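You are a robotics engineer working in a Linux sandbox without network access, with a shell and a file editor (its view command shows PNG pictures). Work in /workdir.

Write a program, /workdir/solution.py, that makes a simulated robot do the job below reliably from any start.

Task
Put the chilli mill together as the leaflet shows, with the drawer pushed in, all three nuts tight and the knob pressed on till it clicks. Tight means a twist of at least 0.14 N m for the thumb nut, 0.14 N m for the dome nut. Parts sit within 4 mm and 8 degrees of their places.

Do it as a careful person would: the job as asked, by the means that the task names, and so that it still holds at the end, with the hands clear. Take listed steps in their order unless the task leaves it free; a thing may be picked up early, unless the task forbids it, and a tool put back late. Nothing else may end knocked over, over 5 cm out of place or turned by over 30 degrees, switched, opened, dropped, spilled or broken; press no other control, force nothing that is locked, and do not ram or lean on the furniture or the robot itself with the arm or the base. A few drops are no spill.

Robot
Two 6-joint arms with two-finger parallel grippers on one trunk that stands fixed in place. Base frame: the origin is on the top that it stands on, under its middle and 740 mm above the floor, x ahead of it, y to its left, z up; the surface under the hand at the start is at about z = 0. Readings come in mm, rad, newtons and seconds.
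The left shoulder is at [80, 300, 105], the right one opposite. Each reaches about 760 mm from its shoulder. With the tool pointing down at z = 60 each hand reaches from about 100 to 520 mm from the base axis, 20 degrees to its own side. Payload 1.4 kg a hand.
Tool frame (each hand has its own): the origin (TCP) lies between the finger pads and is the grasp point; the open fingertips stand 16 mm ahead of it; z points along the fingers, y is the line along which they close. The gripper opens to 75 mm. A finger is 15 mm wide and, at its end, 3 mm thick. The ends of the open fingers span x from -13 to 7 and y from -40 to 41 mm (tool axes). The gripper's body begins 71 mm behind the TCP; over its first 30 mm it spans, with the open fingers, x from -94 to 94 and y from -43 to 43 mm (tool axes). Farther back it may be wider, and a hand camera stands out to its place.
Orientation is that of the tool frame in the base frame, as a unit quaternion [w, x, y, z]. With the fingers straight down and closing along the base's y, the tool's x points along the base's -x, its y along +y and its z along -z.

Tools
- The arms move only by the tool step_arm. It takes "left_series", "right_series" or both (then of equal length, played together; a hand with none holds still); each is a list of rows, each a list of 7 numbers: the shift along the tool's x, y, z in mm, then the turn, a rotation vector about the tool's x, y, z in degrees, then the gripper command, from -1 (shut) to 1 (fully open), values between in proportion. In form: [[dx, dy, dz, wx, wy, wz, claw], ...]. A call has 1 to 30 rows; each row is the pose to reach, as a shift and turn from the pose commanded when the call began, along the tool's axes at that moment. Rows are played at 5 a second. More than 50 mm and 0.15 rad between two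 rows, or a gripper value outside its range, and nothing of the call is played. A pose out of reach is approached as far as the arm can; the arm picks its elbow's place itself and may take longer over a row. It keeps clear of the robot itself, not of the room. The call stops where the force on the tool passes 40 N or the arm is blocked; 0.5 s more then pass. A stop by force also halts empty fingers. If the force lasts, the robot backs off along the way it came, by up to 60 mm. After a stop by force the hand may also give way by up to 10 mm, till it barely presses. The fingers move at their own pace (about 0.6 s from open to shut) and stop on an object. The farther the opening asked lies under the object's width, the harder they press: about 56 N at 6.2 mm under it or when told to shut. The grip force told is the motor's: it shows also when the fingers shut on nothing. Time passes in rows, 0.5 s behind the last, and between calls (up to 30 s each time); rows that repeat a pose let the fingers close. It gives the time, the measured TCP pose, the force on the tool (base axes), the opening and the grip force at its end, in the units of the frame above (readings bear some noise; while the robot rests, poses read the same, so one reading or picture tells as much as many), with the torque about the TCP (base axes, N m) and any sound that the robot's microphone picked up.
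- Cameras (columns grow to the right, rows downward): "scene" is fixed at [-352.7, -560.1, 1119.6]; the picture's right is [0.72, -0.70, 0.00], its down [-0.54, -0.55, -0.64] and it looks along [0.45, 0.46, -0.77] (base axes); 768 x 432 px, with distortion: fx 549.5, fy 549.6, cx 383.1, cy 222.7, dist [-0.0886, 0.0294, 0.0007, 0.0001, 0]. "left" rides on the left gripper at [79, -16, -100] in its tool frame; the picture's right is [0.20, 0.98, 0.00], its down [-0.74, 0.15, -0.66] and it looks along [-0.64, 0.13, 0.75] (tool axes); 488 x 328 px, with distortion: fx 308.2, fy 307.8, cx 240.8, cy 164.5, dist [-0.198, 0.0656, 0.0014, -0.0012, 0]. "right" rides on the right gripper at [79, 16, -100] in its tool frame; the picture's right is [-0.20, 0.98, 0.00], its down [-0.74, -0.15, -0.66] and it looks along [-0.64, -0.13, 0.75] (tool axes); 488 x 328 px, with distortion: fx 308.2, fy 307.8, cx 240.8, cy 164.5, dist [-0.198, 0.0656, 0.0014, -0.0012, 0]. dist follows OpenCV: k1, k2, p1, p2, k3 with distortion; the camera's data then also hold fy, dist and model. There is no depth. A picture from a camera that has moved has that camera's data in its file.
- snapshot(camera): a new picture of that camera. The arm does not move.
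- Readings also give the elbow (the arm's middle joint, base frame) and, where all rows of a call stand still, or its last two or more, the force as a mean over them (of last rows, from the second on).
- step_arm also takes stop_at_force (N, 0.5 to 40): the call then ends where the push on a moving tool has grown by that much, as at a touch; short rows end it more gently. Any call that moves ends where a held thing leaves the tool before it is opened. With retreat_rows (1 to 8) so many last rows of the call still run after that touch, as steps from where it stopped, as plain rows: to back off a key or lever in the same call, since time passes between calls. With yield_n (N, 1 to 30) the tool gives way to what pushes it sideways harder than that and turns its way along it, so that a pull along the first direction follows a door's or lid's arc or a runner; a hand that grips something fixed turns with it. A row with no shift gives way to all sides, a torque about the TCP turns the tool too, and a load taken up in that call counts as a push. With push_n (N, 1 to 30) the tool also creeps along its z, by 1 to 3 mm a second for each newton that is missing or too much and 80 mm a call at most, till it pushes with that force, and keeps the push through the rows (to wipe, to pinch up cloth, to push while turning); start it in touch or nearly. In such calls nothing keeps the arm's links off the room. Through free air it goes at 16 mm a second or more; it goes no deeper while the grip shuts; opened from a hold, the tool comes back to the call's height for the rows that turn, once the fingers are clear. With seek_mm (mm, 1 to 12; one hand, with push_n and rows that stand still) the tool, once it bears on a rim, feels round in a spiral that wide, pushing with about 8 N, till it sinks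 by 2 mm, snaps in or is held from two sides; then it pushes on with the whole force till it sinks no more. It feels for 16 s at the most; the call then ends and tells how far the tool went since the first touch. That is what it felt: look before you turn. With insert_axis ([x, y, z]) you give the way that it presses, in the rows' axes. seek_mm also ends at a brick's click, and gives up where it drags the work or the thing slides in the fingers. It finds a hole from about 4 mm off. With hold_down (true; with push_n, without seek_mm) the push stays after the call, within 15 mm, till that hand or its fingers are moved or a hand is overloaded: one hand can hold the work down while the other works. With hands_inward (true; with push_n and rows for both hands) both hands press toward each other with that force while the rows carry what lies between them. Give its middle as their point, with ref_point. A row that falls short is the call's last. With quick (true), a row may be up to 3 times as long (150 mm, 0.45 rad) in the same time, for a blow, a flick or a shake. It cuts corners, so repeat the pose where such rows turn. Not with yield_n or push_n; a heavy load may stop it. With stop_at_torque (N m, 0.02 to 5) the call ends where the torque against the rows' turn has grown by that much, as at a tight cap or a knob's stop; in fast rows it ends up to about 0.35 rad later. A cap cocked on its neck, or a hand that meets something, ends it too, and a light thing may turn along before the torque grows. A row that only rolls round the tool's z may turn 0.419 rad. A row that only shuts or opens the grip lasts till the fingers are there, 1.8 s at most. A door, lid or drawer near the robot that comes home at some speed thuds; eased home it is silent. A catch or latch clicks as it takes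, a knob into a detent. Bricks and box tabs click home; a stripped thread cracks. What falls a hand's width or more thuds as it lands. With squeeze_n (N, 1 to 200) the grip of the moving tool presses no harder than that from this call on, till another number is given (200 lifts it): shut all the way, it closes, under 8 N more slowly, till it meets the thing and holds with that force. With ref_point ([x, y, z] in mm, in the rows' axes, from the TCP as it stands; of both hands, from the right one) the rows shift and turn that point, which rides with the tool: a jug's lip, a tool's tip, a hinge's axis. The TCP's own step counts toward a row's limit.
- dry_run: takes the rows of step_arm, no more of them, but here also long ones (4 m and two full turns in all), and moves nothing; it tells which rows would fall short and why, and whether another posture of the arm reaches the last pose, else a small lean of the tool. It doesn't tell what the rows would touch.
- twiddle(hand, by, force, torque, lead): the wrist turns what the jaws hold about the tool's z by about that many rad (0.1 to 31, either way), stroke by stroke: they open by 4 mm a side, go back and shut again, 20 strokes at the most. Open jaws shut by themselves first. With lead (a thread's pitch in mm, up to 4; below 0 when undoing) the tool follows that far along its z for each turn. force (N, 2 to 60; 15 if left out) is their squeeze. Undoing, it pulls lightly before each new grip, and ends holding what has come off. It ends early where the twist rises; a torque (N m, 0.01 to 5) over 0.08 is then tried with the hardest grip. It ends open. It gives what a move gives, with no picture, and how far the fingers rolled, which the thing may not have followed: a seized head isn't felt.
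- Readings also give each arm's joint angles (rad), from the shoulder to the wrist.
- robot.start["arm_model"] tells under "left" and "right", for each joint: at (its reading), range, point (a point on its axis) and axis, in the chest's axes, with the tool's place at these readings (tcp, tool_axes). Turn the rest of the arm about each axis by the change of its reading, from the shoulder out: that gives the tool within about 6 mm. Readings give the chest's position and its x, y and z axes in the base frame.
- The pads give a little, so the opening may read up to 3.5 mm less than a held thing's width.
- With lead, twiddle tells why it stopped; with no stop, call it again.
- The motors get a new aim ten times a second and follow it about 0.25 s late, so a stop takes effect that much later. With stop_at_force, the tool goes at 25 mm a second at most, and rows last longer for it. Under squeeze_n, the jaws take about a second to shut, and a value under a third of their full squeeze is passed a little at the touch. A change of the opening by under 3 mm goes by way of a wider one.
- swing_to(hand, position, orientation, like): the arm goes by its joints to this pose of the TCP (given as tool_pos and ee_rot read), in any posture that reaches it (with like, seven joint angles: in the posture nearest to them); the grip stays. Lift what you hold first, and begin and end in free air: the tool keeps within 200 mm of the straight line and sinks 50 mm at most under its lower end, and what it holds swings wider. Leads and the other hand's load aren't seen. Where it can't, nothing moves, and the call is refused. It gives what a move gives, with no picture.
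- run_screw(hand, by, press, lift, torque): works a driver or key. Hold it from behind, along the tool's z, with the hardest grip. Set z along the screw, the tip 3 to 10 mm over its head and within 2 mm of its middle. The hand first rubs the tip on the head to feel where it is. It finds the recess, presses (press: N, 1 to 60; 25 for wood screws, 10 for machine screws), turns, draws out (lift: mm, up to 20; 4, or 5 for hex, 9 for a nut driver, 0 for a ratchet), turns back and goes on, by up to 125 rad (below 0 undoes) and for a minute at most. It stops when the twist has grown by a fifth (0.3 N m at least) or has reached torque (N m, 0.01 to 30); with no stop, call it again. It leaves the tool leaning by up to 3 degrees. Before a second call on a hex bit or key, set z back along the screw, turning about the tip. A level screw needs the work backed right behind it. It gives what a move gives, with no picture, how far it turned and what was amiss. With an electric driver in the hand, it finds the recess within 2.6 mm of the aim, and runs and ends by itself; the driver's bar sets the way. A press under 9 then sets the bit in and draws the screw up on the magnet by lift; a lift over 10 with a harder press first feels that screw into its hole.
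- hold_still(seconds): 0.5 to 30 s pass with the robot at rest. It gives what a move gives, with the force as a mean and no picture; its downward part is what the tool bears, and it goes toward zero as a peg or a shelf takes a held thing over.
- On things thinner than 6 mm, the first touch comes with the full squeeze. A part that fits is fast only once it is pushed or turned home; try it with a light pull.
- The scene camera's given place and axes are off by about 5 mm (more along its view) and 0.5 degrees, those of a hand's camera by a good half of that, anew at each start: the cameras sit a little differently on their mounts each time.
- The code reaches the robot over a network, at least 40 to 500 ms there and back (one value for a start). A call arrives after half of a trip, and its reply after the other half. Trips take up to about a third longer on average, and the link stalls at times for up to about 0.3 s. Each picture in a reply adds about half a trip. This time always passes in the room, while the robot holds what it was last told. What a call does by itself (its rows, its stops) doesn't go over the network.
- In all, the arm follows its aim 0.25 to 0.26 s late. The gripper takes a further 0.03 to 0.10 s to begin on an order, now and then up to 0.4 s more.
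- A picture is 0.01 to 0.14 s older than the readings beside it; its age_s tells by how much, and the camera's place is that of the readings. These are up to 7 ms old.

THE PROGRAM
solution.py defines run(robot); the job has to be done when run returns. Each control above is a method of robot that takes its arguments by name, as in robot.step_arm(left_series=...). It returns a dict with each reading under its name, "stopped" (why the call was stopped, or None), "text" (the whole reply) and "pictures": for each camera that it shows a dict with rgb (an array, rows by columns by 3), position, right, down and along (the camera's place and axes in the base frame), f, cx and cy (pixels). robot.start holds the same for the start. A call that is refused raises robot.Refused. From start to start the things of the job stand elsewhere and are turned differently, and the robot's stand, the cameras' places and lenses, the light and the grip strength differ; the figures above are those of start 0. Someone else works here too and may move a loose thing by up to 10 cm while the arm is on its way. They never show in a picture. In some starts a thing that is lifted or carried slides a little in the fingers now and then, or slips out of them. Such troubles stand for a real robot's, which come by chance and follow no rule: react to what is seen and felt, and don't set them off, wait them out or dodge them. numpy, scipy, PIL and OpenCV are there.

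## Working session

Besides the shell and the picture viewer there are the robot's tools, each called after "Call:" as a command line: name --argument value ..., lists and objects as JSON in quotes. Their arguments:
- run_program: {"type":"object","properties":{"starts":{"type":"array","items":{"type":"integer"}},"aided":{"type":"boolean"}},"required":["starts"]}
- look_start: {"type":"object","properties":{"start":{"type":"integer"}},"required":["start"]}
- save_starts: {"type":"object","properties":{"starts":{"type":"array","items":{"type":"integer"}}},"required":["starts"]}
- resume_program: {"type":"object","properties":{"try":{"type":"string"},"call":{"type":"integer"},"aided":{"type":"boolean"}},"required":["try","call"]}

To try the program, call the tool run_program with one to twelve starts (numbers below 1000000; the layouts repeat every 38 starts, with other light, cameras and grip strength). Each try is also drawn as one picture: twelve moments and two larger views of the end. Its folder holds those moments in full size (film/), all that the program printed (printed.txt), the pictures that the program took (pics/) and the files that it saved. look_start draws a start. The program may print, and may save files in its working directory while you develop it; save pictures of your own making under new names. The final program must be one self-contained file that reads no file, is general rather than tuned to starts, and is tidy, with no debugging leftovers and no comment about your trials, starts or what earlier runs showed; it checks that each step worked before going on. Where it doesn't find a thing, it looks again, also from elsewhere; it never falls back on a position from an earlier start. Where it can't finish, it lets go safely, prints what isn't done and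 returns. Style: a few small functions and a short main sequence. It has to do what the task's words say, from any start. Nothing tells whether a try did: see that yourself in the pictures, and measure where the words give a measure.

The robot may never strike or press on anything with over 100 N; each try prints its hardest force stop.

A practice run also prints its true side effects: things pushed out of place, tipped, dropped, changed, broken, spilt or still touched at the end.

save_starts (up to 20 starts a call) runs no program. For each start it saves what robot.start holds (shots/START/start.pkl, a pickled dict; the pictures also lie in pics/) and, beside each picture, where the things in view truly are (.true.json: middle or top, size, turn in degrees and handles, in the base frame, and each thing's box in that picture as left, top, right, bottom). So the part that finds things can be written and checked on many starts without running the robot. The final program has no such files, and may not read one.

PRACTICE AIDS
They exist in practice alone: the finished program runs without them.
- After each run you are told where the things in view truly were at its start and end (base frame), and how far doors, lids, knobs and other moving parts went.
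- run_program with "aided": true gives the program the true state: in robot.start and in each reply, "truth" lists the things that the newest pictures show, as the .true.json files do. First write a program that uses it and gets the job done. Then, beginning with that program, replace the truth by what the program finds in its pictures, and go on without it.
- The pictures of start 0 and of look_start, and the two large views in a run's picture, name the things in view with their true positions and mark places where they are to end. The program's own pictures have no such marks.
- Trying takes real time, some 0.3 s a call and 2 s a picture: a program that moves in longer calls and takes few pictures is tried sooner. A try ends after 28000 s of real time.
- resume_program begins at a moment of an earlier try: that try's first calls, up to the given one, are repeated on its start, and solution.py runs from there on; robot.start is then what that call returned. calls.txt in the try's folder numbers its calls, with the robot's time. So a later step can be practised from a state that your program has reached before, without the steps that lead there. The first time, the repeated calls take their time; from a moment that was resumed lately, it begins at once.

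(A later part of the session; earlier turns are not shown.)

```bash
cd /workdir/dev; cat src/50_plan.py
```

```text
# ---------------------------------------------------------------- planning

BLOCKED = 1000              # the cost of a pose that collides or is out of reach
TOO_DEAR = 100
AZIMUTHS = np.arange(0, 360, 10)
TILTS = np.arange(-172.5, 181, 7.5)
OVERHEAD = np.interp(TILTS, (-30, -10), (7, 0))[:, None]       # the cost of a camera that cannot see the load's height
SKEWS = [move(z=PAD - abs(angle) / 7, roll=angle) @ move(z=-PAD) for angle in (0, 12, -12, 24, -24, 36, -36)]


@cache
def grips(kind):
    """Tool poses in a part's frame by (azimuth, tilt, height), and what each costs by itself."""
    azimuth, tilt, height = np.meshgrid(AZIMUTHS, TILTS, kind.heights, indexing='ij')
    tools = move(z=height, yaw=azimuth) @ move(pitch=180 - tilt) @ move(z=-PAD)
    hand = hand_balls('left', kind.width + 6.5)
    gap = kind.shape.distance(apply(tools, hand[:, :3])) - hand[:, 3]
    clear = (gap > np.where(hand[:, 2] > -70, 2.5, 8)).all(-1) & (azimuth % kind.grip_step == 0)
    return tools, np.where(clear, ((tilt - 8) / 45) ** 2 + 0.05 * abs(height - kind.heights[0]), BLOCKED)


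def without(things, *unwanted):
    return [thing for thing in things if thing not in unwanted]


def lifted(pose, rise=30):
    """The way straight up from a pose."""
    return move(z=np.linspace(0, rise, 3)) @ pose


def shortfall(share, bulk=0):
    """The cost of having only this share of the room wanted; what is bulky minds the last bit the most."""
    lack = np.maximum(1 - share, 0)
    return (lack ** 2 + bulk * lack ** 6).sum(-1) + BLOCKED * (share < 0).any(-1)


class Bench:
    """What is known of the things around the robot."""

    def __init__(self, robot):
        self.robot, self.sounds = robot, []
        self.arms = [Arm(robot, side, self.sounds) for side in ('left', 'right')]
        self.arms[0].twin, self.arms[1].twin = self.arms[::-1]
        self.case = self.board = self.dish = None
        self.loose, self.fitted = [], []
        self.lost = []                  # parts that are gone from where they were, till they are found again
        self.mistakes = []              # all parts that were ever gone from where they were thought to be
        self.hints = []                 # what may be parts, during a search
        self.vain_looks = 0             # since a part was last picked up; they make the search less choosy
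        self.unsteady = CRANK, KNOB     # fitted parts with too much play to place a camera by

    def near_arms(self):
        return [arm for arm in self.arms if abs(arm.base[1] - self.case.pose[1, 3]) < 760]

    def things(self):
        return [self.case, *self.fitted, *self.loose]

    def missing(self):
        kinds = [part.kind for part in self.loose + self.fitted]
        return [kind for kind in dict.fromkeys(PARTS) if kinds.count(kind) < PARTS.count(kind)]

    def has_snapped(self):
        return bool(re.search('snap|click', str(self.sounds)))

    def off_board(self, points):
        """How far points lie outside the board's outline; below zero inside it."""
        x, y, _ = np.moveaxis(abs((points - self.board.pose[:3, 3]) @ self.board.pose[:3, :3]), -1, 0)
        return corner_distance(x - 160, y - 380)

    def level(self, points):
        """The height of the table, the board, the case or its empty pocket under points."""
        on_case = self.case.distance(points * (1, 1, 0) + (0, 0, 60)) < 0
        pocket = (abs(points - self.case.pose[:3, 3])[..., :2].max(-1) < 18) & (len(self.fitted) < 2)
        return BOARD_TOP * (self.off_board(points) < 0) + CASE_TOP * on_case - 7.5 * pocket

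    def spot_under(self, part):
        return np.r_[part.middle[:2], self.level(part.middle) + 9]

    def way_out(self, part):
        """Poses straight up from a part till it is free; over the case that is above all of the mill."""
        foot = part.pose[:3, 3]
        rise = self.case.pose[2, 3] + (200 if self.fitted[1:] else 110) - foot[2] if self.level(foot) > CASE_TOP else 0
        return lifted(part.pose, max(rise, 30))

    def resting(self, shape, pose):
        """A pose moved up or down till the shape stands on what lies under it."""
        points = apply(pose, shape.points[::3])
        return move(z=(self.level(points) - points[:, 2]).max()) @ pose

    def forget(self, part):
        """A part is not where it was thought to be."""
        self.loose.remove(part)
        self.lost.append(part)
        self.mistakes.append(part)

    def fixtures(self):
        trunk = move(*np.mean([arm.error[9:11] for arm in self.arms], 0))
        return [Thing(MAST_FOOT, trunk), Thing(MAST, trunk @ move(z=80, pitch=-20)),
                *(Thing(ARM_FOOT, trunk @ move(*arm.base)) for arm in self.arms)]

    def obstacles(self):
        around = [self.dish, Thing(DISH_FOOD, self.dish.pose), Thing(WALL, move(*self.board.pose[:2, 3])),
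                  *(Thing(LEAFLET_ROOM, pose) for pose in self.board.pose @ LEAFLETS_BY_BOARD)]
        return [*self.things(), *self.hints, *self.fixtures(), *around]

    def crowding(self, points, radii, room, obstacles):
        """The cost of balls coming near the table, the board and the obstacles."""
        share = (np.minimum(points[..., 2], self.board.distance(points)) - radii) / np.maximum(room - 2.5, 1.5)
        radii, room = np.broadcast_to(radii, share.shape), np.broadcast_to(room, share.shape)
        for thing in obstacles:
            near = ((points - thing.middle) ** 2).sum(-1) < (thing.shape.radius + radii + room) ** 2
            if near.any():
                share[near] = np.minimum(share[near], (thing.distance(points[near]) - radii[near]) / room[near])
        return shortfall(share.clip(-0.1), radii)

    def posture_cost(self, arm, joints, opening, obstacles):
        """What postures cost for being near joint limits, a straight elbow, the robot itself or obstacles."""
        cost = 4 * shortfall((arm.slack(joints) - 0.03) / 0.15) + 25 * np.maximum(0.9 - joints[:, 2], 0) ** 2
        cost += arm.refusal_cost(joints)
        free = cost < BLOCKED
        if free.any():
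            other = arm.twin.read if arm.twin.load else arm.twin.parked
            gaps, obstacles = arm.self_gap(joints[free], other), obstacles + arm.twin.body(other)
            cost[free] += 9 * shortfall((gaps[:, None] + 4) / 26) + self.crowding(*arm.balls(joints[free], opening), obstacles) / 2
        return cost

    def stance_costs(self, kind, way, obstacles, so_far=0, skew=move(), dip=0.2):
        """By (arm, azimuth, tilt, height), so_far plus the cost of gripping a part at way[0] and holding it along the way."""
        tools, own = grips(kind)
        tools = tools @ skew
        costs = np.where((own < BLOCKED) & (tools[..., :3, 2] @ way[0][2, :3] < -dip), np.zeros((2, 1, 1, 1)) + so_far, BLOCKED)
        wide = min(kind.width + 12, OPEN)
        stances = [(way[0], 0, wide), (move(z=12) @ way[0], 38, wide)] + [(pose, 0, kind.width) for pose in way[1:]]
        for arm, cost in zip(self.arms, costs):
            for pose, back, opening in stances:
                free = cost < TOO_DEAR
                if free.any():
                    joints = arm.joints_for(pose @ tools[free] @ move(z=-back))
                    cost[free] += self.posture_cost(arm, joints, opening, obstacles) / 2
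            free = cost < TOO_DEAR
            middle, eyes = apply(way[0], kind.shape.middle), (way[0] @ tools[free] @ arm.mount)[:, None, :3, 3]
            sight = middle + np.linspace(0.2, 0.8, 7)[:, None] * (eyes - middle)
            cost[free] += np.minimum(self.crowding(sight, 4, 10, obstacles), 4)
        return np.where(costs < TOO_DEAR, costs, BLOCKED)

    def path_cost(self, arm, path):
        """What joint rows cost for coming near anything with the arm or its load; at speed, they want more room."""
        points, radii, room = arm.balls(path, arm.opening)
        if arm.load:
            carried, sizes = arm.load.shape.filling
            points = np.concatenate([points, apply(arm.tool_at(path) @ arm.grip, carried)], 1)
            radii, room = np.r_[radii, sizes], np.r_[room, [4] * len(carried)]
        rank = np.arange(len(path))[:, None]
        room = np.maximum(room + 16, np.minimum(14 + 6 * np.minimum(rank, rank[::-1]), 45))
        costs = self.crowding(points, radii, room, without(self.obstacles() + arm.twin.body(), arm.load))
        costs[:min(np.argmin(costs >= BLOCKED), 4)] /= 20      # the way out of a tight place
        return (3 * costs + np.clip(18 - arm.self_gap(path, arm.twin.read), 0, 50) ** 2 / 15 + arm.refusal_cost(path) / 2).sum()

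    def route(self, arm, goal):
        """Joint rows from here to the goal, raised and swung in or out as far as what lies between asks."""
        ends = arm.tool_at(np.array([arm.read, goal]))
        x, y, _ = unit((arm.base - ends[:, :3, 3]) * (1, 1, 0)).T[:, None] * np.array([[0], [70], [-60], [-120]])
        heights = np.array([70, 120, 170, 220, 270, 330, 400])[:, None, None]
        options = [[arm.read, goal]]
        options += [[arm.read, np.r_[swivel, end[1:]], goal]
                    for swivel in np.linspace(arm.read[0], goal[0], 7)[1:6] for end in (arm.read, goal)]
        for (rise, fall), *swung in arm.nearest(move(x, y, np.maximum(heights - ends[:, 2, 3], 0)) @ ends):
            options += [[arm.read, rise, *vias, fall, goal] for vias in ([], *swung[:2])]
            options += [[arm.read, *vias, goal] for vias in swung[1:]]
        best, least = None, np.inf
        for path in sorted((arm.through(np.array(vias)) for vias in options), key=len):
            if 0.3 * len(path) < least and (cost := 0.3 * len(path) + self.path_cost(arm, path)) < least:
                best, least = path, cost
        if least >= 3 * BLOCKED:
            raise Trouble('there is no free way for the %s arm' % arm.side)
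        return best[(len(best) - 1) % 2::2]


@dataclass
class Carry:
    """One way to take a part from where it lies to a goal."""
    cost: float
    arm: Arm
    tool: np.ndarray        # the grip, in the part's frame
    goal: np.ndarray
    final: bool = True      # or the goal is a stopover
    skew: np.ndarray = field(default_factory=move)      # the hand closes leaning sideways, and that tips the part

    def pick(self, part):
        return part.pose @ self.tool @ self.skew


def cheapest(costs):
    return np.unravel_index(costs.argmin(), costs.shape)


def free_places(bench, part, obstacles, count=6):
    """Places on the board with room for a part, near it and the mill but apart from each other."""
    x, y = np.meshgrid(np.arange(-110, 111, 20), np.arange(-340, 341, 20))
    places = apply(bench.board.pose, np.c_[x.ravel(), y.ravel(), np.full(x.size, 25)])
    room = np.min([15 - bench.off_board(places), *(thing.distance(places) for thing in obstacles)], 0) - part.kind.width / 2
    worth = np.minimum(room, 65) - 0.08 * sum(norm(places - thing.middle, axis=1) for thing in (part, bench.case))
    found = []
    while len(found) < count and (room > 20).any():
        found.append(places[np.argmax(np.where(room > 20, worth, -np.inf))])
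        room[norm(places - found[-1], axis=1) < 100] = 0
    return found


def stopovers(bench, part, leans, tools):
    """Poses in which a part may be let go on the board, each with the pose that it then rests in.

    The part leans about the line along which one of the tools closes.
    """
    obstacles = [Thing(DRAWER_LANE, bench.case.pose), *without(bench.obstacles(), part)]
    tilts = {tuple(np.round(sign * angle * unit(tool[:3, 1] * (1, 1, 0)))) for tool in tools for angle in leans for sign in (1, -1)}
    for place, tilt, yaw in product(free_places(bench, part, obstacles), sorted(tilts), range(0, 360, 30)):
        angle = norm(tilt)
        final = 0 if angle <= part.kind.tipping else 90 if abs(angle - 90) < 16 else angle
        poses = move(*place, yaw=yaw) @ move(0, 0, 0, *np.outer(unit(np.array(tilt)), (angle, final))) @ move(*-part.shape.middle)
        held, rest = (bench.resting(part.shape, pose) for pose in poses)
        points = apply(held, part.shape.points[::8])
        if bench.off_board(points).max() < -4 and all(thing.distance(points).min() > 16 for thing in obstacles):
            yield held, rest


def pick_costs(bench, part, obstacles):
    """What each grip costs where a part lies, and the index of the skew that it needs."""
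    (tools, own), costs = grips(part.kind), []
    for index, skew in enumerate(SKEWS):
        costs.append(bench.stance_costs(part.kind, bench.way_out(part), obstacles, own + 4 * ((index + 1) // 2), skew))
        for carry, penalty, angle in part.failed:
            near = norm(untwist(inv(tools @ skew) @ carry.tool @ carry.skew)[..., 3:], axis=-1) < angle
            costs[-1][bench.arms.index(carry.arm)] += penalty * near
        if costs[0].min() < 6:
            break
    return np.min(costs, 0), np.argmin(costs, 0)


def plan(bench, part, way, aside=False):
    """The cheapest carry that brings a part to way[0] or, failing that, to where it can be gripped better."""
    kind, obstacles = part.kind, without(bench.obstacles(), part)
    tools, own = grips(kind)
    turns = np.arange(0, len(AZIMUTHS), len(AZIMUTHS) // kind.symmetry)
    there = bench.stance_costs(kind, way, obstacles, OVERHEAD)
    there = np.array([np.roll(there, -turn, 1) for turn in turns])
    here, skews = pick_costs(bench, part, obstacles)
    direct = here + there + BLOCKED * (aside | (skews > 0))
    turn, side, *grip = cheapest(direct)
    best = Carry(direct.min(), bench.arms[side], tools[tuple(grip)], way[0] @ move(yaw=AZIMUTHS[turns[turn]]))
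    for leans, fee in (([0], 5), ([0.8 * kind.tipping, 90], 12), ([104], 20), ([135, 180], 60)):
        if best.cost < fee + 1 or here.min() >= BLOCKED or leans[0] and lean(part.pose) < 40 and best.cost < BLOCKED:
            break
        for held, rest in stopovers(bench, part, leans, [tools[cheapest(costs)] for costs in here if costs.min() < BLOCKED]):
            first = bench.stance_costs(kind, lifted(held), obstacles, np.where(here + fee < best.cost, here, BLOCKED))
            if first.min() + fee < min(best.cost, TOO_DEAR):
                second = bench.stance_costs(kind, lifted(rest), obstacles, own + there.min(0)).min()
                cost = fee + first.min() + min(second, 60 + lean(rest) / 5) + norm((held - part.pose)[:3, 3]) / 200
                if cost < best.cost:
                    side, *grip = cheapest(first)
                    best = Carry(cost, bench.arms[side], tools[tuple(grip)], held, False, SKEWS[skews[(side, *grip)]])
    return best
```

```bash
cd /workdir/dev; cat src/40_arm.py
```

```text
# ---------------------------------------------------------------- arms

PAD = 9                     # the middle of the finger pads lies this far ahead of the TCP
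OPEN = 75
AXES = (2, 1, 1, 1, 0, 2)   # of the joints: swivel, shoulder, elbow, wrist pitch, wrist yaw, roll
STIFFNESS = np.array([80, 80, 80, 10, 10, 10])     # of the joints, N m per rad
# How far a joint sags, and how far friction keeps it behind its aim: in rad, without and per unit of leverage.
SAG = np.array([(0, -3.3, -22, -4.5, 0, 0), (0, 7.9, 22.4, 26.3, 0, 0)]) / 1000
DRAG = np.array([(5, 1.2, 5.6, 7.5, 17, 14), (0, 16.2, 12, 50, 0, 0)]) / 1000
# Errors of the readings: joint offsets, sag of the pitch joints, place of the base, and a rest that varies with posture.
ERRORS = spread(*[0.025] * 6, *[0.015] * 3, 11, 11, 3, *[0.004] * 6)

# Rods that the robot keeps apart, as (frame, start, end, radius): foot, shoulder, upper arm, forearm, wrist, hand.
RODS = [(7, (16, 84, 38), (16, -84, 38), 26), (0, (6, 0, 91), (14, 0, 103), 55), (1, (27, 0, -11), (226, 0, 22), 38),
        (2, (-36, 0, -21), (250, 0, -22), 53), (3, (0, 0, -33), (74, 0, 74), 31), (6, (-44, 0, -168), (-44, 0, -166), 35),
        *((6, (1, 37 * side, 15), (x, 57 * side, -63), 3) for side in (1, -1) for x in (3, -98)),
        (6, (-41, 63, -65), (-41, -63, -65), 1)]
MAST_RODS = np.array([(-6, 0, 6), (10, 0, 69)]), np.array([(2, 0, 13), (-203, 0, 531)]), np.array([61, 20])


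def rod_gap(some, others):
    """The least gap between two sets of rods, each given as (starts, extents, radii)."""
    u, v, w = some[1][..., None, :], others[1][..., None, :, :], some[0][..., None, :] - others[0][..., None, :, :]
    uu, uv, vv, uw, vw = (np.einsum('...k,...k', a, b) for a, b in ((u, u), (u, v), (v, v), (u, w), (v, w)))
    s = np.clip((uv * vw - uw * vv) / (uu * vv - uv ** 2 + 1e-6), 0, 1)
    t = np.clip((uv * s + vw) / vv, 0, 1)
    s = np.clip((uv * t - uw) / uu, 0, 1)
    return (norm(w + s[..., None] * u - t[..., None] * v, axis=-1) - some[2][:, None] - others[2]).min((-1, -2))


def spin(axis, angle):
    """Poses turned about one coordinate axis by angles in radians."""
    pose = np.zeros(np.shape(angle) + (4, 4)) + np.eye(4)
    a, b = (axis + 1) % 3, (axis + 2) % 3
    pose[..., a, a] = pose[..., b, b] = np.cos(angle)
    pose[..., b, a], pose[..., a, b] = np.sin(angle), -np.sin(angle)
    return pose


def hand_balls(side, opening):
    """The hand as rows of (x, y, z, radius, room wanted) in the tool's frame."""
    balls = []
    for z, count in ((13.2, 4), (8, 4), (2, 4), (-5, 5), (-13, 5), (-24, 5), (-38, 5), (-54, 4)):
        radius = np.interp(z, (-62, -13, 13.6), (14, 3.6, 1.5))
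        back = np.interp(z, (-62, -13, 13.6), (-74, -33, -7))
        balls += [(x, y * (opening / 2 + radius), z, radius, np.interp(z, (-30, 13), (12, 4)))
                  for x in np.linspace(back + radius, 7 - radius, count) for y in (1, -1)]
    balls += [(x, y * (opening / 2 + 10), z, 9, 11) for x, z in ((-88, -64), (-74, -60)) for y in (1, -1)]
    balls += [(x, y, -86, 20, 14) for x in (-78, -44, -8) for y in (-30, 0, 30)]
    balls += [(-44, 0, z, 38, 15) for z in (-115, -160)]
    y = -16 if side == 'left' else 16
    return np.array(balls + [(85, y, -107, 26, 12), (55, y, -108, 9, 12), (30, y, -116, 9, 12), (5, y, -124, 9, 12)])


def hand_cover(tool, opening):
    """The parts of the hand that show in its camera."""
    return [Thing(shape, tool @ move(y=side * opening / 2)) for side, shape in FINGERS.items()] + [Thing(PALM, tool)]


class Arm:
    """One arm: its kinematics, the errors of its readings as learnt from pictures, and its moves."""

    def __init__(self, robot, side, sounds):
        self.robot, self.side, self.sounds, self.twin = robot, side, sounds, None
        model, chest = robot.start['arm_model'][side], np.array(robot.start['chest position'])
        joints = [0, 1, 3, 4, 5, 6]
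        points, axes = np.array(model['point'])[joints] + chest, np.array(model['axis'])[joints]
        tool = frame(Rotation.from_matrix(np.transpose(model['tool_axes'])).as_matrix(), model['tcp'] + chest)
        wrist = points[4] + axes[4] * ((points[5] - points[4]) @ axes[4])
        self.base = points[0] * (1, 1, 0)
        self.shoulder = norm((points[1] - self.base)[:2]), points[1, 2]
        self.lengths = norm(np.diff([*points[1:4], wrist], axis=0), axis=1)
        self.offset = (tool[:3, 3] - wrist) @ tool[:3, :3]
        self.links = [move(*self.base), move(self.shoulder[0], 0, self.shoulder[1]), move(self.lengths[0]),
                      move(self.lengths[1]), move(self.lengths[2], pitch=90), move()]
        self.read = self.inverse(tool)
        ranges = np.array(model['range'])[joints]
        middle = (self.read + ranges.mean(1) - np.array(model['at'])[joints]) * (0, 1, 1, 1, 0, 0)
        self.limits = middle - np.ptp(ranges, axis=1) / 2, middle + np.ptp(ranges, axis=1) / 2
        self.limits[0][2] = 0.25                                # the elbow stays bent

        self.stated_mount = inv(tool) @ View(robot.start['pictures'][side]).pose
        self.mount, self.mount_spread = self.stated_mount, spread(2, 2, 3.5, 0.2, 0.2, 0.2)
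        self.error, self.error_spread = np.zeros(18), ERRORS
        self.sighted_at, self.white = self.read, np.full(3, 160)
        self.aim, self.adrift = self.read, True                 # adrift: the commanded pose is not known exactly
        self.trim = np.zeros((2, 6))                            # corrects SAG and DRAG
        self.claw, self.opening = 1.0, robot.start[side + '_width']
        self.refusals = []                                      # (joints, mm that the robot stops short of them)
        self.load, self.grip = None, None                       # the thing held, and its pose in the tool's frame
        self.parked = self.nearest(move(*self.base, yaw=30 * np.sign(self.base[1])) @ move(215, 0, 260, pitch=160))

    def chain(self, joints):
        """The frames of the six joints and of the tool."""
        frames, pose = [], np.eye(4)
        for k, link in enumerate(self.links):
            pose = pose @ link @ spin(AXES[k], joints[..., k])
            frames.append(pose)
        return frames + [pose @ move(*self.offset)]

    def forward(self, joints):
        return self.chain(joints)[-1]

    def inverse(self, tool):
        """Joint angles for tool poses; the elbow is straight for a pose out of reach."""
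        x, y, z = np.moveaxis(apply(tool, -self.offset[None])[..., 0, :] - self.base, -1, 0)
        swivel = np.arctan2(y, x)
        local = spin(2, -swivel) @ tool
        pitch = np.arctan2(-local[..., 2, 2], local[..., 0, 2])
        yaw = np.arcsin(np.clip(-local[..., 1, 2], -1, 1))
        roll = np.arctan2(local[..., 1, 0], local[..., 1, 1])
        upper, fore, hand = self.lengths
        out, down = np.hypot(x, y) - self.shoulder[0] - hand * np.cos(pitch), self.shoulder[1] - z - hand * np.sin(pitch)
        elbow = np.arccos(np.clip((out ** 2 + down ** 2 - upper ** 2 - fore ** 2) / (2 * upper * fore), -1, 1))
        shoulder = np.arctan2(down, out) - np.arctan2(fore * np.sin(elbow), upper + fore * np.cos(elbow))
        return np.stack([swivel, shoulder, elbow, pitch - shoulder - elbow, yaw, roll], -1)

    def leverage(self, joints):
        """A measure of the weight that each joint bears."""
        reach = self.lengths * np.cos(np.cumsum(joints[..., 1:4], -1)) * (1, 1, 2)
        leverage = np.zeros(joints.shape)
        leverage[..., 1:4] = np.cumsum(reach[..., ::-1], -1)[..., ::-1] / 300
        return leverage

    def bias(self, read, error):
        """True joint angles less their readings."""
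        return error[..., :6] + error[..., 12:] + error[..., [6, 6, 7, 8, 6, 6]] * self.leverage(read)

    def tool_at(self, read, error=None):
        """Where the tool truly is at these readings."""
        error = self.error if error is None else error
        tool = self.forward(read + self.bias(read, error))
        tool[..., :3, 3] += error[..., 9:12]
        return tool

    def joints_for(self, tool):
        """The readings at which the tool is truly at these poses."""
        true = self.inverse(move(*-self.error[9:12]) @ tool)
        return true - self.bias(true - self.bias(true, self.error), self.error)

    def nearest(self, tool, point=(0, 0, 0)):
        """Joints for tool poses; where the joint limits ask for it, the tool leans about a point of it."""
        low, high = self.limits[0] + 0.05, self.limits[1] - 0.05
        joints, wanted = self.joints_for(tool), tool @ move(*point)

        def miss(joints):
            return untwist(inv(wanted) @ self.tool_at(joints) @ move(*point)) * (1, 1, 1, 0.3, 0.3, 0.3)

        for _ in range(12 * np.any((joints < low) | (joints > high))):
            joints = np.clip(joints, low, high)
            error = miss(joints)[..., None]
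            slopes = (np.stack([miss(joints + step) for step in 1e-4 * np.eye(6)], -2) - error[..., None, :, 0]) / 1e-4
            slopes *= ~np.where((slopes @ error)[..., 0] > 0, joints <= low, joints >= high)[..., None]
            damping = 30 + 300 * norm(error[..., :3, :], axis=-2, keepdims=True)
            joints = joints - np.linalg.solve(slopes @ np.swapaxes(slopes, -1, -2) + damping * np.eye(6), slopes @ error)[..., 0]
        return np.clip(joints, low, high)

    def slack(self, joints):
        return np.minimum(joints - self.limits[0], self.limits[1] - joints)

    def rods(self, joints):
        frames = self.chain(joints) + [spin(2, 0 * joints[..., 0]) @ move(*self.base)]
        y = -np.sign(self.base[1])
        rods = [*RODS, (6, (87, 16 * y, -110), (82, 27 * y, -112), 12)]
        ends = np.stack([apply(frames[k], np.array([start, end])) for k, start, end, _ in rods], -3)
        return ends[..., 0, :], ends[..., 1, :] - ends[..., 0, :], np.array([rod[3] for rod in rods])

    def self_gap(self, joints, others):
        """About the room that is left before the robot keeps the arm off itself, the mast or the other arm."""
        rods, other = self.rods(joints), self.twin.rods(others)
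        trunk, hand, limb = ([rods[0][..., k, :], rods[1][..., k, :], rods[2][k]] for k in (slice(3), slice(5, None), slice(3, None)))
        return np.minimum(rod_gap(hand, trunk), rod_gap(limb, [np.concatenate(both) for both in zip(other, MAST_RODS)]))

    def refusal_cost(self, joints):
        """What postures cost for being near one that the robot was found to stop short of."""
        costs = [(15 + 8 * short) * (abs(joints - barred).max(-1) < 0.07) for barred, short in self.refusals]
        return np.max([0 * joints[..., 0], *costs], 0)

    def allows(self, tool):
        """Ask the robot whether it lets the tool come down to a pose, unless its answer is already counted in."""
        above, there = self.nearest(np.array([move(z=120) @ tool, tool]))
        if self.refusal_cost(there):
            return True
        path = np.r_[np.linspace(self.read, above, 5)[1:], np.linspace(above, there, 5)[1:]]
        rows = untwist(inv(self.forward(self.aim)) @ self.forward(path + self.lead(path, self.ways(path))))
        text = self.robot.dry_run(**{self.side + '_series': np.c_[rows, np.zeros(8)].tolist()})['text']
        refusal = re.search(r'short by ([\d.]+) mm.*no clear posture', text)
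        if refusal:
            self.refusals.append((there, float(refusal[1])))
        return not refusal

    @property
    def tool(self):
        return self.tool_at(self.read)

    def balls(self, joints, opening):
        """Middles, radii and room wanted of balls that cover the hand and the arm."""
        frames = self.chain(joints + self.bias(joints, self.error))
        hand = hand_balls(self.side, opening)
        middles = [apply(frames[6], hand[:, :3])]
        middles += [apply(frames[k], np.outer(shares, (self.lengths[k - 1], 0, 0)))
                    for k, shares in ((1, (0.75, 1)), (2, (0.25, 0.5, 0.75, 1)))]
        middles += [apply(frames[3], np.array([(74, 0, 40), (74, 0, 75)]))]
        return (np.concatenate(middles, -2) + self.error[9:12],
                np.r_[hand[:, 3], [45] * 6, 37, 37], np.r_[hand[:, 4], [20] * 8])

    def body(self, joints=None):
        """The arm as things that the other one keeps clear of."""
        joints = self.read if joints is None else joints
        frames = self.chain(joints + self.bias(joints, self.error))
        return [Thing(shape, move(*self.error[9:12]) @ frames[k]) for shape, k in ((LINK, 1), (LINK, 2), (WRIST, 3), (HAND, 6))]

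    def call(self, control, **arguments):
        """Use one of the robot's controls and take in its readings; a stop cancels the aims of both arms."""
        try:
            reply = getattr(self.robot, control)(**arguments)
        except self.robot.Refused as refusal:
            self.adrift = True
            raise Trouble('a move is refused: %s' % refusal)
        axes = Rotation.from_quat(np.roll(reply[self.side + '_ee_rot'], -1)).as_matrix()
        self.read = self.inverse(frame(axes, reply[self.side + '_tool_pos']))
        self.opening = reply[self.side + '_width']
        self.sounds.append(reply.get('heard'))
        if self.load:
            self.load.pose = self.tool @ self.grip
        for arm in (self, self.twin) if reply['stopped'] else ():
            arm.aim, arm.adrift = arm.read, True
        return reply

    def reset_aim(self):
        """Command the pose that the arm has."""
        joints, here = self.read, self.forward(self.read)
        with suppress(Trouble):
            self.call('swing_to', hand=self.side, position=here[:3, 3].tolist(),
                      orientation=np.roll(Rotation.from_matrix(here[:3, :3]).as_quat(), 1).tolist())
            self.aim, self.adrift = joints, False

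    def play(self, rows, **options):
        """One call of step_arm with rows of six joints and the claw; give its reply and the rows that are left."""
        aims = np.r_[[self.aim], rows[:30, :6]]
        tools, played = self.forward(aims), len(aims) - 1
        series = np.c_[untwist(inv(tools[0]) @ tools[1:]), rows[:30, 6]]
        reply = self.call('step_arm', **{self.side + '_series': series.tolist()}, **options)
        self.claw = rows[played - 1, 6]
        if reply['stopped']:
            return reply, rows[:0]
        self.aim = aims[played]
        barred = re.search(r'out of reach.*row (\d+):.*short by ([\d.]+)', reply['text'])
        if barred:
            played, short = int(barred[1]), float(barred[2])
            self.refusals.append((aims[played] - self.lead(aims[played], 0), short))
            share = min(short / (norm((tools[played] - tools[played - 1])[:3, 3]) + 1e-6), 1)
            self.aim, self.adrift = aims[played] + share * (aims[played - 1] - aims[played]), True
            if short > 30:
                raise Trouble('a place is out of reach for the %s arm' % self.side)
        return reply, rows[played:]

    def command(self, aims, claws=None, **options):
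        """Send joint aims in rows short enough for step_arm, going on past a few that the robot bars."""
        rows = np.c_[np.clip(aims, self.limits[0] + 0.003, self.limits[1] - 0.003),
                     np.broadcast_to(self.claw if claws is None else claws, len(aims))]
        for _ in range(8):
            if self.adrift:
                self.reset_aim()
            legs = np.linspace(np.r_[[self.aim], rows[:-1, :6]], rows[:, :6], 9, axis=1)
            counts = [int(strides(self.forward(leg)).sum() * (0.39 if 'quick' in options else 1.15)) + 1 for leg in legs]
            reply, rows = self.play(np.concatenate([np.linspace([*leg[0], row[6]], row, count + 1)[1:]
                                                    for leg, row, count in zip(legs, rows, counts)]), **options)
            if not len(rows):
                return reply
        raise Trouble('a way is out of reach for the %s arm' % self.side)

    def lead(self, joints, way):
        """How far the aims must lie beyond joints that move a way, from -1 to 1."""
        leverage = self.leverage(joints)
        return way * (DRAG[0] + DRAG[1] * abs(leverage) + self.trim[1]) - SAG[0] - SAG[1] * leverage + self.trim[0]

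    def ways(self, path):
        return np.clip(np.diff(path, axis=0, prepend=self.read[None]) / 0.0015, -1, 1)

    def ahead(self, path):
        """The aims that take the joints along a path in spite of friction, sag and the wrist's lag."""
        lag = np.diff(path, axis=0, append=path[-1:]) * (0, 0, 0, 0.45, 0.45, 0.45)
        return path + self.lead(path, self.ways(path)) + lag

    def follow(self, path, rest=2, **options):
        aims = self.ahead(np.atleast_2d(path))
        return self.command([*aims, *[aims[-1]] * rest], **options)

    def line(self, goal, speed=100):
        """Joints for rows along a straight line to a tool pose, at about that many mm a second."""
        start = self.tool
        change = untwist(inv(start) @ goal)
        count = int(max(norm(change[:3]), 3 * norm(change[3:])) * 5 / speed) + 1
        return self.nearest(start @ twist(np.outer(np.arange(1, count + 1) / count, change)))

    def through(self, vias):
        """Joints by way of these ones, in steps of under half a row."""
        lengths = strides(self.forward(np.linspace(vias[:-1], vias[1:], 5))).sum(0)
        return np.concatenate([np.linspace(start, end, int(2.4 * length) + 2)[1:]
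                               for start, end, length in zip(vias, vias[1:], lengths) if length > 0.05] or [vias[-1:]])

    def settle(self, path, within=1.0, limit=5):
        """Follow a path, then creep up on its end, learning the trim; tell whether the tool has come to stick."""
        trim = self.trim
        for count in range(6):
            way = self.ways(path)[-1]
            reply = self.follow(path, rest=1)
            path, miss = path[-1:], np.clip(path[-1] - self.read, -0.012, 0.012) * (abs(way) == 1)
            self.trim = np.clip(0.97 * self.trim + 0.35 * np.array([miss, miss * way]), -0.012, 0.012)
            leaning = reply['stopped'] or 'leant on' in reply['text']
            off = np.inf if leaning else norm((self.forward(path[0]) - self.forward(self.read))[:3, 3])
            if off < within:
                return False
            if leaning or count > 1 and off > 10:
                break
        sticking = off > within + 0.7
        if sticking:
            self.trim = trim / 2
        if off > limit:
            raise Trouble('the %s arm does not get to its place' % self.side)
        return sticking

    def strain(self, joints, point, force):
        """How far the aims must lie beyond these joints to exert a force at a point."""
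        frames = self.chain(joints)
        torques = [np.cross(point - f[:3, 3], force) @ f[:3, axis] for f, axis in zip(frames, AXES)]
        return np.array(torques) / 1000 / STIFFNESS

    def skid(self, point):
        """How a point of the hand gives way for each mm that it is pushed up."""
        yielded = self.tool_at(self.read + self.strain(self.read, point, (0, 0, 0.1)))
        shift = apply(yielded @ inv(self.tool), point)[0] - point
        return shift / shift[2]

    def set_opening(self, opening, **options):
        claw = np.clip(2 * opening / OPEN - 1, -1, 1)
        if claw != self.claw or self.adrift or options:
            self.command([self.read + self.lead(self.read, 0)] * 2, claw, **options)

    def holds(self, kind):
        return abs(self.opening + 1 - kind.width) < 5

    def snapshot(self):
        view = View(self.robot.snapshot(camera=self.side)['pictures'][self.side])
        self.read = self.inverse(view.pose @ inv(self.stated_mount))
        self.anchor(view)
        return view

    def anchor(self, view):
        """Place the camera, the fingers and the load where the arm is now believed to be."""
        tool = self.tool
        view.pose = tool @ self.mount
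        view.cover = hand_cover(tool, self.opening)
        if self.load:
            self.load.pose = tool @ self.grip

    def sight_fingers(self, view):
        """Learn from the fingers' edges how the camera sits on the hand."""
        edges = view.edges(view.cover[:2])
        edges = edges[apply(inv(self.tool), edges[:, 0])[:, 2] > -50]
        fit = fit_edges(view, edges, view.pose, self.mount_spread)
        if fit.support > 0.3:
            self.mount, self.mount_spread = self.mount @ inv(twist(fit.twist)), fit.spread + spread(*[0.1] * 3, *[0.02] * 3)
            self.anchor(view)
        return fit

    def sight(self, view, fixed, others):
        """Learn the arm's errors from where fixed things show; doubt what was learnt before if they fit badly."""
        keep = np.exp(-norm(self.read - self.sighted_at) / 0.5)
        fade = np.r_[np.ones(12), [keep] * 6]
        self.error, self.error_spread = self.error * fade, fade[:, None] * self.error_spread * fade
        self.error_spread[12:, 12:] += spread(4, 4, 4, 4, 4, 8) * (1.25 - keep ** 2) / 1e6
        self.sighted_at = self.read
        self.anchor(view)
        error, tool, edges, best = self.error, self.tool, view.edges(fixed, others), Fit(np.zeros(6), None, 0.3)
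        slopes = -untwist(inv(tool) @ self.tool_at(self.read, error + 1e-4 * np.eye(18))).T / 1e-4
        for known, handicap in ((self.error_spread, 0), (self.error_spread + ERRORS / 2, 0.1)):
            prior = slopes @ known @ slopes.T
            fit = fit_edges(view, edges, tool, prior)
            if fit.support - handicap > best.support and fit.length > 250 + 4000 * handicap:
                best, gain = fit, known @ slopes.T @ inv(prior)
                self.error, self.error_spread = error + gain @ fit.twist, known - gain @ (prior - fit.spread) @ gain.T
            if best.support > 0.47 or fit.length < 650:
                break
        self.anchor(view)
        return best


def strides(tools):
    """The steps between tool poses as shares of the longest row that step_arm takes."""
    steps = untwist(inv(tools[:-1]) @ tools[1:])
    return np.maximum(norm(steps[..., :3], axis=-1) / 50, norm(steps[..., 3:], axis=-1) / 8.5)
```

```bash
cd /workdir/dev; cat src/30_vision.py | sed -n 1,183p; cat /tmp/kn.py; cat /tmp/t218.py; cat /tmp/t219.py; cat lr.py
```

```text
# ---------------------------------------------------------------- seeing

class View:
    """A picture and the pose of its camera."""

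    def __init__(self, picture):
        self.rgb = np.asarray(picture['rgb'], np.float32)
        self.smooth = cv2.GaussianBlur(self.rgb, (0, 0), 0.6)
        self.size = np.array(self.rgb.shape[1::-1])
        self.focus = np.array([picture['f'], picture.get('fy', picture['f'])])
        self.centre = np.array([picture['cx'], picture['cy']])
        self.distortion = np.array(picture.get('dist', np.zeros(5)), float)
        axes = np.c_[picture['right'], picture['down'], picture['along']]
        self.pose = frame(Rotation.from_matrix(axes).as_matrix(), picture['position'])
        self.cover, self.near = [], []      # the camera's own hand, and the rest of the robot
        self.white = None

    def project(self, points):
        """Pixels of points in the camera's frame."""
        x, y = (points[..., k] / np.maximum(points[..., 2], 1) for k in (0, 1))
        r = np.minimum(x * x + y * y, 2)
        k1, k2, p1, p2, k3 = self.distortion
        gain = 1 + r * (k1 + r * (k2 + r * k3))
        return self.centre + self.focus * np.stack([x * gain + 2 * p1 * x * y + p2 * (r + 2 * x * x),
                                                    y * gain + 2 * p2 * x * y + p1 * (r + 2 * y * y)], -1)

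    def pixels(self, points):
        return self.project(apply(inv(self.pose), points))

    def inside(self, pixels, margin=3):
        return ((pixels > margin) & (pixels < self.size - 1 - margin)).all(-1)

    def sample(self, image, pixels):
        return cv2.remap(image, np.float32(pixels), None, cv2.INTER_CUBIC, borderMode=cv2.BORDER_REPLICATE)

    @cached_property
    def gradients(self):
        image = 2 * np.sqrt(self.smooth + 15)
        gx, gy = cv2.Sobel(image, -1, 1, 0, scale=1 / 8), cv2.Sobel(image, -1, 0, 1, scale=1 / 8)
        return (gx * gx).sum(2), (gy * gy).sum(2), (gx * gy).sum(2)

    @cached_property
    def grain(self):
        """The direction of the edges as (cos, sin) of twice their normal's angle; zero where there is none."""
        xx, yy, xy = self.gradients
        floor = cv2.GaussianBlur(xx + yy, (0, 0), 2) * 0.3 + 0.25 + 4 * np.median(xx + yy)
        return np.dstack([xx - yy, 2 * xy]) / (xx + yy + floor)[..., None]

    def tints(self, points):
        """Redness, blueness and brightness, against the white of the board, of the pixels that show points."""
        colours = self.sample(self.smooth, self.pixels(points)[None])[0]
        red, green, blue = np.log((colours.clip(0) + 8) / (self.white + 8)).T
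        return np.c_[red - green, blue - green, green]

    def support(self, pixels, normals):
        """How well the picture has edges across these normals, from -1 to 1."""
        grain = self.sample(self.grain, pixels)
        return grain[..., 0] * (normals[:, 0] ** 2 - normals[:, 1] ** 2) + grain[..., 1] * 2 * normals.prod(1)

    def nearest_edges(self, pixels, normals, sigma):
        """Offset along each normal of the likeliest edge, and its strength from 0 to 1."""
        offset = np.arange(-np.ceil(2.5 * sigma) - 1.5, np.ceil(2.5 * sigma) + 1.6, 0.5)
        line = pixels[:, None] + offset[:, None] * normals[:, None]
        sideways = normals[:, None, ::-1] * (1, -1)
        colour = sum(self.sample(self.smooth, line + k * sideways) for k in (-1, 0, 1)) / 3
        grey = colour[:, 1:-1].mean(2).clip(0) + 5
        slope = norm(colour[:, 2:] - colour[:, :-2], axis=2) * grey ** 0.6      # undoes the camera's gamma
        before, peak, after = slope[:, :-2], slope[:, 1:-1], slope[:, 2:]
        place = offset[2:-2] + np.clip((before - after) / np.minimum(before - 2 * peak + after, -1e-6), -1, 1) / 4
        strength = peak / (grey[:, 1:-1] + 5) ** 1.1 * (peak >= before) * (peak > after)
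        best = np.arange(len(pixels)), np.argmax(np.minimum(strength, 3) * np.exp(-0.3 * (place / sigma) ** 2), 1)
        return place[best], np.minimum(strength[best] / 1.5, 1) ** 2

    def unhidden(self, points, things):
        """Which points are in the picture and not behind any of the things."""
        eye = self.pose[:3, 3]
        local = apply(inv(self.pose), points)
        seen = self.inside(self.project(local)) & (local[:, 2] > 20)
        rays = unit(points - eye)
        for thing in things:
            towards = thing.middle - eye
            near = seen & (norm(np.cross(rays, towards), axis=1) < thing.shape.radius)
            if near.any():
                seen[near] = ~hidden(points[near] - eye, apply(thing.pose, thing.shape.faces) - eye)
        return seen

    def edges(self, things, others=()):
        """The edge pieces of things that show, as an array of (middle, extent)."""
        found = []
        for thing in things:
            index = thing.shape.outline((inv(thing.pose) @ self.pose)[:3, 3])
            points = apply(thing.pose, thing.shape.points[index])
            seen = self.unhidden(points, [t for t in (*things, *others, *self.cover, *self.near) if t is not thing])
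            found.append(np.stack([points, thing.shape.pieces[index] @ thing.pose[:3, :3].T], 1)[seen])
        return np.concatenate(found)


@dataclass
class Fit:
    """How far edges had to move about their pivot to meet the picture."""
    twist: np.ndarray
    spread: np.ndarray
    support: float = 0      # mean over the edges
    length: float = 0       # of the edges, in pixels
    weakest: float = 0      # the support of the edges that run in the worst direction
    share: float = 1        # of the thing that shows

    @property
    def evidence(self):
        return (self.support - 0.3) * self.length ** 0.7


def fit_edges(view, edges, pivot, prior, guesses=2, start=None):
    """Move edges by a twist about pivot, with covariance prior, till they lie on those of the picture."""
    if len(edges) < 8:
        return Fit(np.zeros(6), prior)
    camera = inv(view.pose) @ pivot
    ends = apply(inv(pivot), np.stack([edges[:, 0], edges[:, 0] + 0.1 * edges[:, 1]]))

    def place(x):
        pixels, ahead = view.project(apply(camera @ twist(x), ends))
        nudged = view.project(apply(camera @ twist(x + 0.01 * np.eye(6)), ends[0]))
        lengths = 10 * norm(ahead - pixels, axis=1)
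        return pixels, unit(ahead - pixels)[:, ::-1] * (1, -1), lengths, (nudged - pixels).transpose(1, 2, 0) / 0.01

    def refine(x, sigma):
        for sigma in (*np.geomspace(sigma, 0.8, 3 + int(sigma)), 0.6, 0.6):
            pixels, normals, lengths, slopes = place(x)
            offset, strength = view.nearest_edges(pixels, normals, sigma)
            across = np.einsum('nk,nkj->nj', normals, slopes)
            weight = strength * np.minimum(lengths, 8) / 8 / (sigma ** 2 + offset ** 2) * view.inside(pixels)
            information = across.T * weight @ across + inv(prior)
            x = x + np.linalg.solve(information, across.T @ (weight * offset) - np.linalg.solve(prior, x))
        pixels, normals, lengths, _ = place(x)
        support = view.support(pixels[None], normals)[0] * lengths
        by_direction = np.linalg.solve(normals.T * lengths @ normals + np.eye(2), normals.T * support @ normals)
        return Fit(x, inv(information), support.sum() / lengths.sum(), lengths.sum(), np.linalg.eigvals(by_direction).real.min())

    if start is not None:
        return refine(start, 1.5)
    pixels, normals, lengths, slopes = place(np.zeros(6))
    mean = np.average(slopes, 0, lengths)
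    roam = mean @ prior @ mean.T + 0.25 * np.eye(2)
    gain = prior @ mean.T @ inv(roam)
    # What no shift in the picture accounts for; its chief mode is tried both ways if it is large.
    rest = np.linalg.cholesky(prior - gain @ mean @ prior)
    powers, modes = np.linalg.eigh(np.einsum('nki,nkj,n->ij', slopes @ rest, slopes @ rest, lengths / lengths.sum()))
    sigma, fits = np.clip(np.sqrt(powers.sum()), 1.2, 6), []
    for x in np.outer((0, 1.3, -1.3)[:3 if powers[-1] > 20 and guesses > 1 else 1], rest @ modes[:, -1]):
        fits += [refine(x + gain @ s, sigma) for s in best_shifts(view, *place(x)[:3], roam, sigma, guesses)]
    return max(fits, key=lambda f: f.support - 0.004 * f.twist @ np.linalg.solve(prior, f.twist))


def best_shifts(view, pixels, normals, lengths, roam, blur, count):
    """The shifts in the picture, of covariance roam, that bring the most edge pieces onto edges."""
    reach = int(min(3 * np.sqrt(roam.diagonal().max()) + 1, 90))
    pixels = pixels.clip(0, view.size - 1)
    low = np.floor(pixels.min(0)).astype(int)
    column, row = (np.round(pixels).astype(int) - low).T
    pattern = np.zeros((row.max() + 1, column.max() + 1, 2), np.float32)
    np.add.at(pattern, (row, column),
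              np.c_[normals[:, 0] ** 2 - normals[:, 1] ** 2, 2 * normals.prod(1)] * lengths[:, None] / lengths.sum())
    padded = cv2.copyMakeBorder(view.grain, *[reach] * 4, cv2.BORDER_CONSTANT)
    window = padded[low[1]:low[1] + len(pattern) + 2 * reach, low[0]:low[0] + pattern.shape[1] + 2 * reach]
    score = cv2.GaussianBlur(cv2.matchTemplate(window, pattern, cv2.TM_CCORR), (0, 0), blur / 2)
    shifts = np.dstack(np.meshgrid(*[np.arange(-reach, reach + 1)] * 2))
    score = np.float32(score * np.exp(-0.03 * np.einsum('abi,ij,abj->ab', shifts, inv(roam), shifts)))
    peaks = score >= cv2.dilate(score, np.ones((5, 5)))
    return shifts[peaks][np.argsort(-score[peaks])[:count]]


def fit_thing(view, thing, prior, others=(), pivot=None, guesses=2):
    """The pose near thing.pose that fits the picture best, and that fit."""
    pivot = move(*thing.middle) if pivot is None else pivot
    others = [t for t in others if t is not thing]
    fit = fit_edges(view, view.edges([thing], others), pivot, prior, guesses)
    change = pivot @ twist(fit.twist) @ inv(pivot)
    edges = view.edges([Thing(thing.shape, change @ thing.pose)], others)
    edges = np.stack([apply(inv(change), edges[:, 0]), edges[:, 1] @ change[:3, :3]], 1)
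    fit = fit_edges(view, edges, pivot, prior, start=fit.twist)
    return pivot @ twist(fit.twist) @ inv(pivot) @ thing.pose, fit


import sys; sys.path.insert(0,'/workdir/dev')
from cf import *
for f in sorted(glob.glob('/tmp/lr/*.pkl')):
    run=f[8:-4]; b=fresh(run); prepare(b,10); G=b.case.pose@move(0,-78.1,170.7); txt=[]
    for r in recs(run)[-3:]:
        v=view_of(run,r,b); p=Thing(KNOB.shape,G,KNOB); s=track(b,v,p,4)
        txt.append('%d w%d case s%.2f l%d knob %s s%.2f'%(r['n'],r['w'],r['support'],r['length'],(p.pose-G)[:3,3],s))
    print(run,r['side'][0],unit(G[:3,3]-v.pose[:3,3]).round(1),' | '.join(txt))
print(b.case.pose[:3,3])
import sys; sys.path.insert(0,'/workdir/dev')
from cf import *
run='031_218'; b=fresh(run); prepare(b,10); a=b.arms[1]; b.fitted[-1].pose=move(z=6)@b.fitted[-1].pose
for n,t,f in pics(run):
    if 'right' in f:
        v=View(picture(f)); a.read=a.inverse(v.pose@inv(a.stated_mount)); a.opening=30; a.anchor(v); res=[]
        for yaw in (0,10,20):
            b.fitted[8].pose=b.case.pose@move(z=CRANK_HEIGHT,yaw=yaw)@move(roll=3)
            for dz in (-25,0,25):
                v.pose=a.tool@move(z=dz)@a.mount; piv=a.tool
                fit=fit_edges(v,v.edges(b.fitted[8:]),piv,spread(20,20,12,2,2,2),3); res.append((fit.support,fit.length,yaw,tuple(-fit.twist[:3]+(0,0,dz))))
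        r=max(res); print(n,a.read.round(2).tolist(),'slack %.2f'%a.slack(a.read).min(),a.tool[:3,3],a.tool[:3,2].round(2).tolist(),'s%.2f l%d yaw %d'%r[:3],'true tool off (tool axes)',np.array(r[3]))
print(a.limits)
import sys; sys.path.insert(0,'/workdir/dev')
from cf import *
b=fresh('031_219'); prepare(b,8)
def test(tag,pose):
    p=Thing(CRANK.shape,pose,CRANK); b.loose=[p]; here,sk=pick_costs(b,p,without(b.obstacles(),p)); i=cheapest(here)
    print(tag,'%.0f'%here.min(),'n',(here<BLOCKED).sum(),'arm',i[0],'az',AZIMUTHS[i[1]],'tilt',TILTS[i[2]],'h',i[3],'skew',sk[i])
for x in (160,163,165,167):
    for z in (1,0,-1.5,-3):
        test('x%d z%.1f'%(x,z),move(x,52,z,yaw=-14))
"""light replay: place the cameras of all pictures of a run -> /tmp/lr/RUN.pkl"""
import sys,os; sys.path.insert(0,'/workdir/dev')
if __name__=='__main__': sys.path.insert(0,'/tmp/v30')
from replay import *
from pm import pics
import pickle,json,cv2,harness as H
H.QUIET[0]=True; mill.Arm.sight=H._sight
np.set_printoptions(precision=1,suppress=True,linewidth=200)
def picture(f):
    j=json.load(open(f[:-3]+'json')); j['rgb']=cv2.imread(f)[...,::-1]; return j
def fresh(run):
    s=int(run.split('_')[1]); b=Bench(Fake(pickle.load(open(f'/workdir/shots/{s}/start.pkl','rb')))); from_truth(b,shot_truth(s)); return b
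def opening(a,v):
    def sup(w):
        v.cover=hand_cover(a.tool,w); e=v.edges(v.cover[:2]); e=e[apply(inv(a.tool),e[:,0])[:,2]>-50]
        p,q=v.pixels(e[:,0]),v.pixels(e[:,0]+.1*e[:,1]); return np.average(v.support(p[None],unit(q-p)[:,::-1]*(1,-1))[0],weights=norm(q-p,axis=1))
    w=max(np.arange(0,75.1,1.5),key=sup); return w
def view_of(run,r,b):
    v=View(picture(r['f'])); v.pose=r['pose']; v.cover=hand_cover(r['tool'],r['w']); v.near=b.fixtures(); v.white=r['white']; return v
def recs(run): return pickle.load(open('/tmp/lr/%s.pkl'%run,'rb'))
if __name__=='__main__':
  os.makedirs('/tmp/lr',exist_ok=True)
  for run in sys.argv[1:]:
    b=fresh(run); out=[]; count={'left':0,'right':0}
    for n,t,f in pics(run):
        if 'scene' in f: continue
        a=b.arms['right' in f]; v=View(picture(f)); a.read=a.inverse(v.pose@inv(a.stated_mount)); a.opening=75; a.anchor(v); count[a.side]+=1
        if n<14 or count[a.side]==1 and n<25: a.sight_fingers(v)
        else:
            a.opening=opening(a,v); a.anchor(v)
            if a.opening>73: a.sight_fingers(v)
        fixed=[b.case]+[b.board]*bool(norm((a.tool-b.case.pose)[:2,3])>130); v.near=b.fixtures(); fit=a.sight(v,fixed,[]); balance(b,a,v)
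        out.append(dict(n=n,f=f,side=a.side,pose=v.pose,tool=a.tool,w=a.opening,support=fit.support,length=fit.length,white=v.white))
    pickle.dump(out,open('/tmp/lr/%s.pkl'%run,'wb')); print(run,len(out),flush=True)
```

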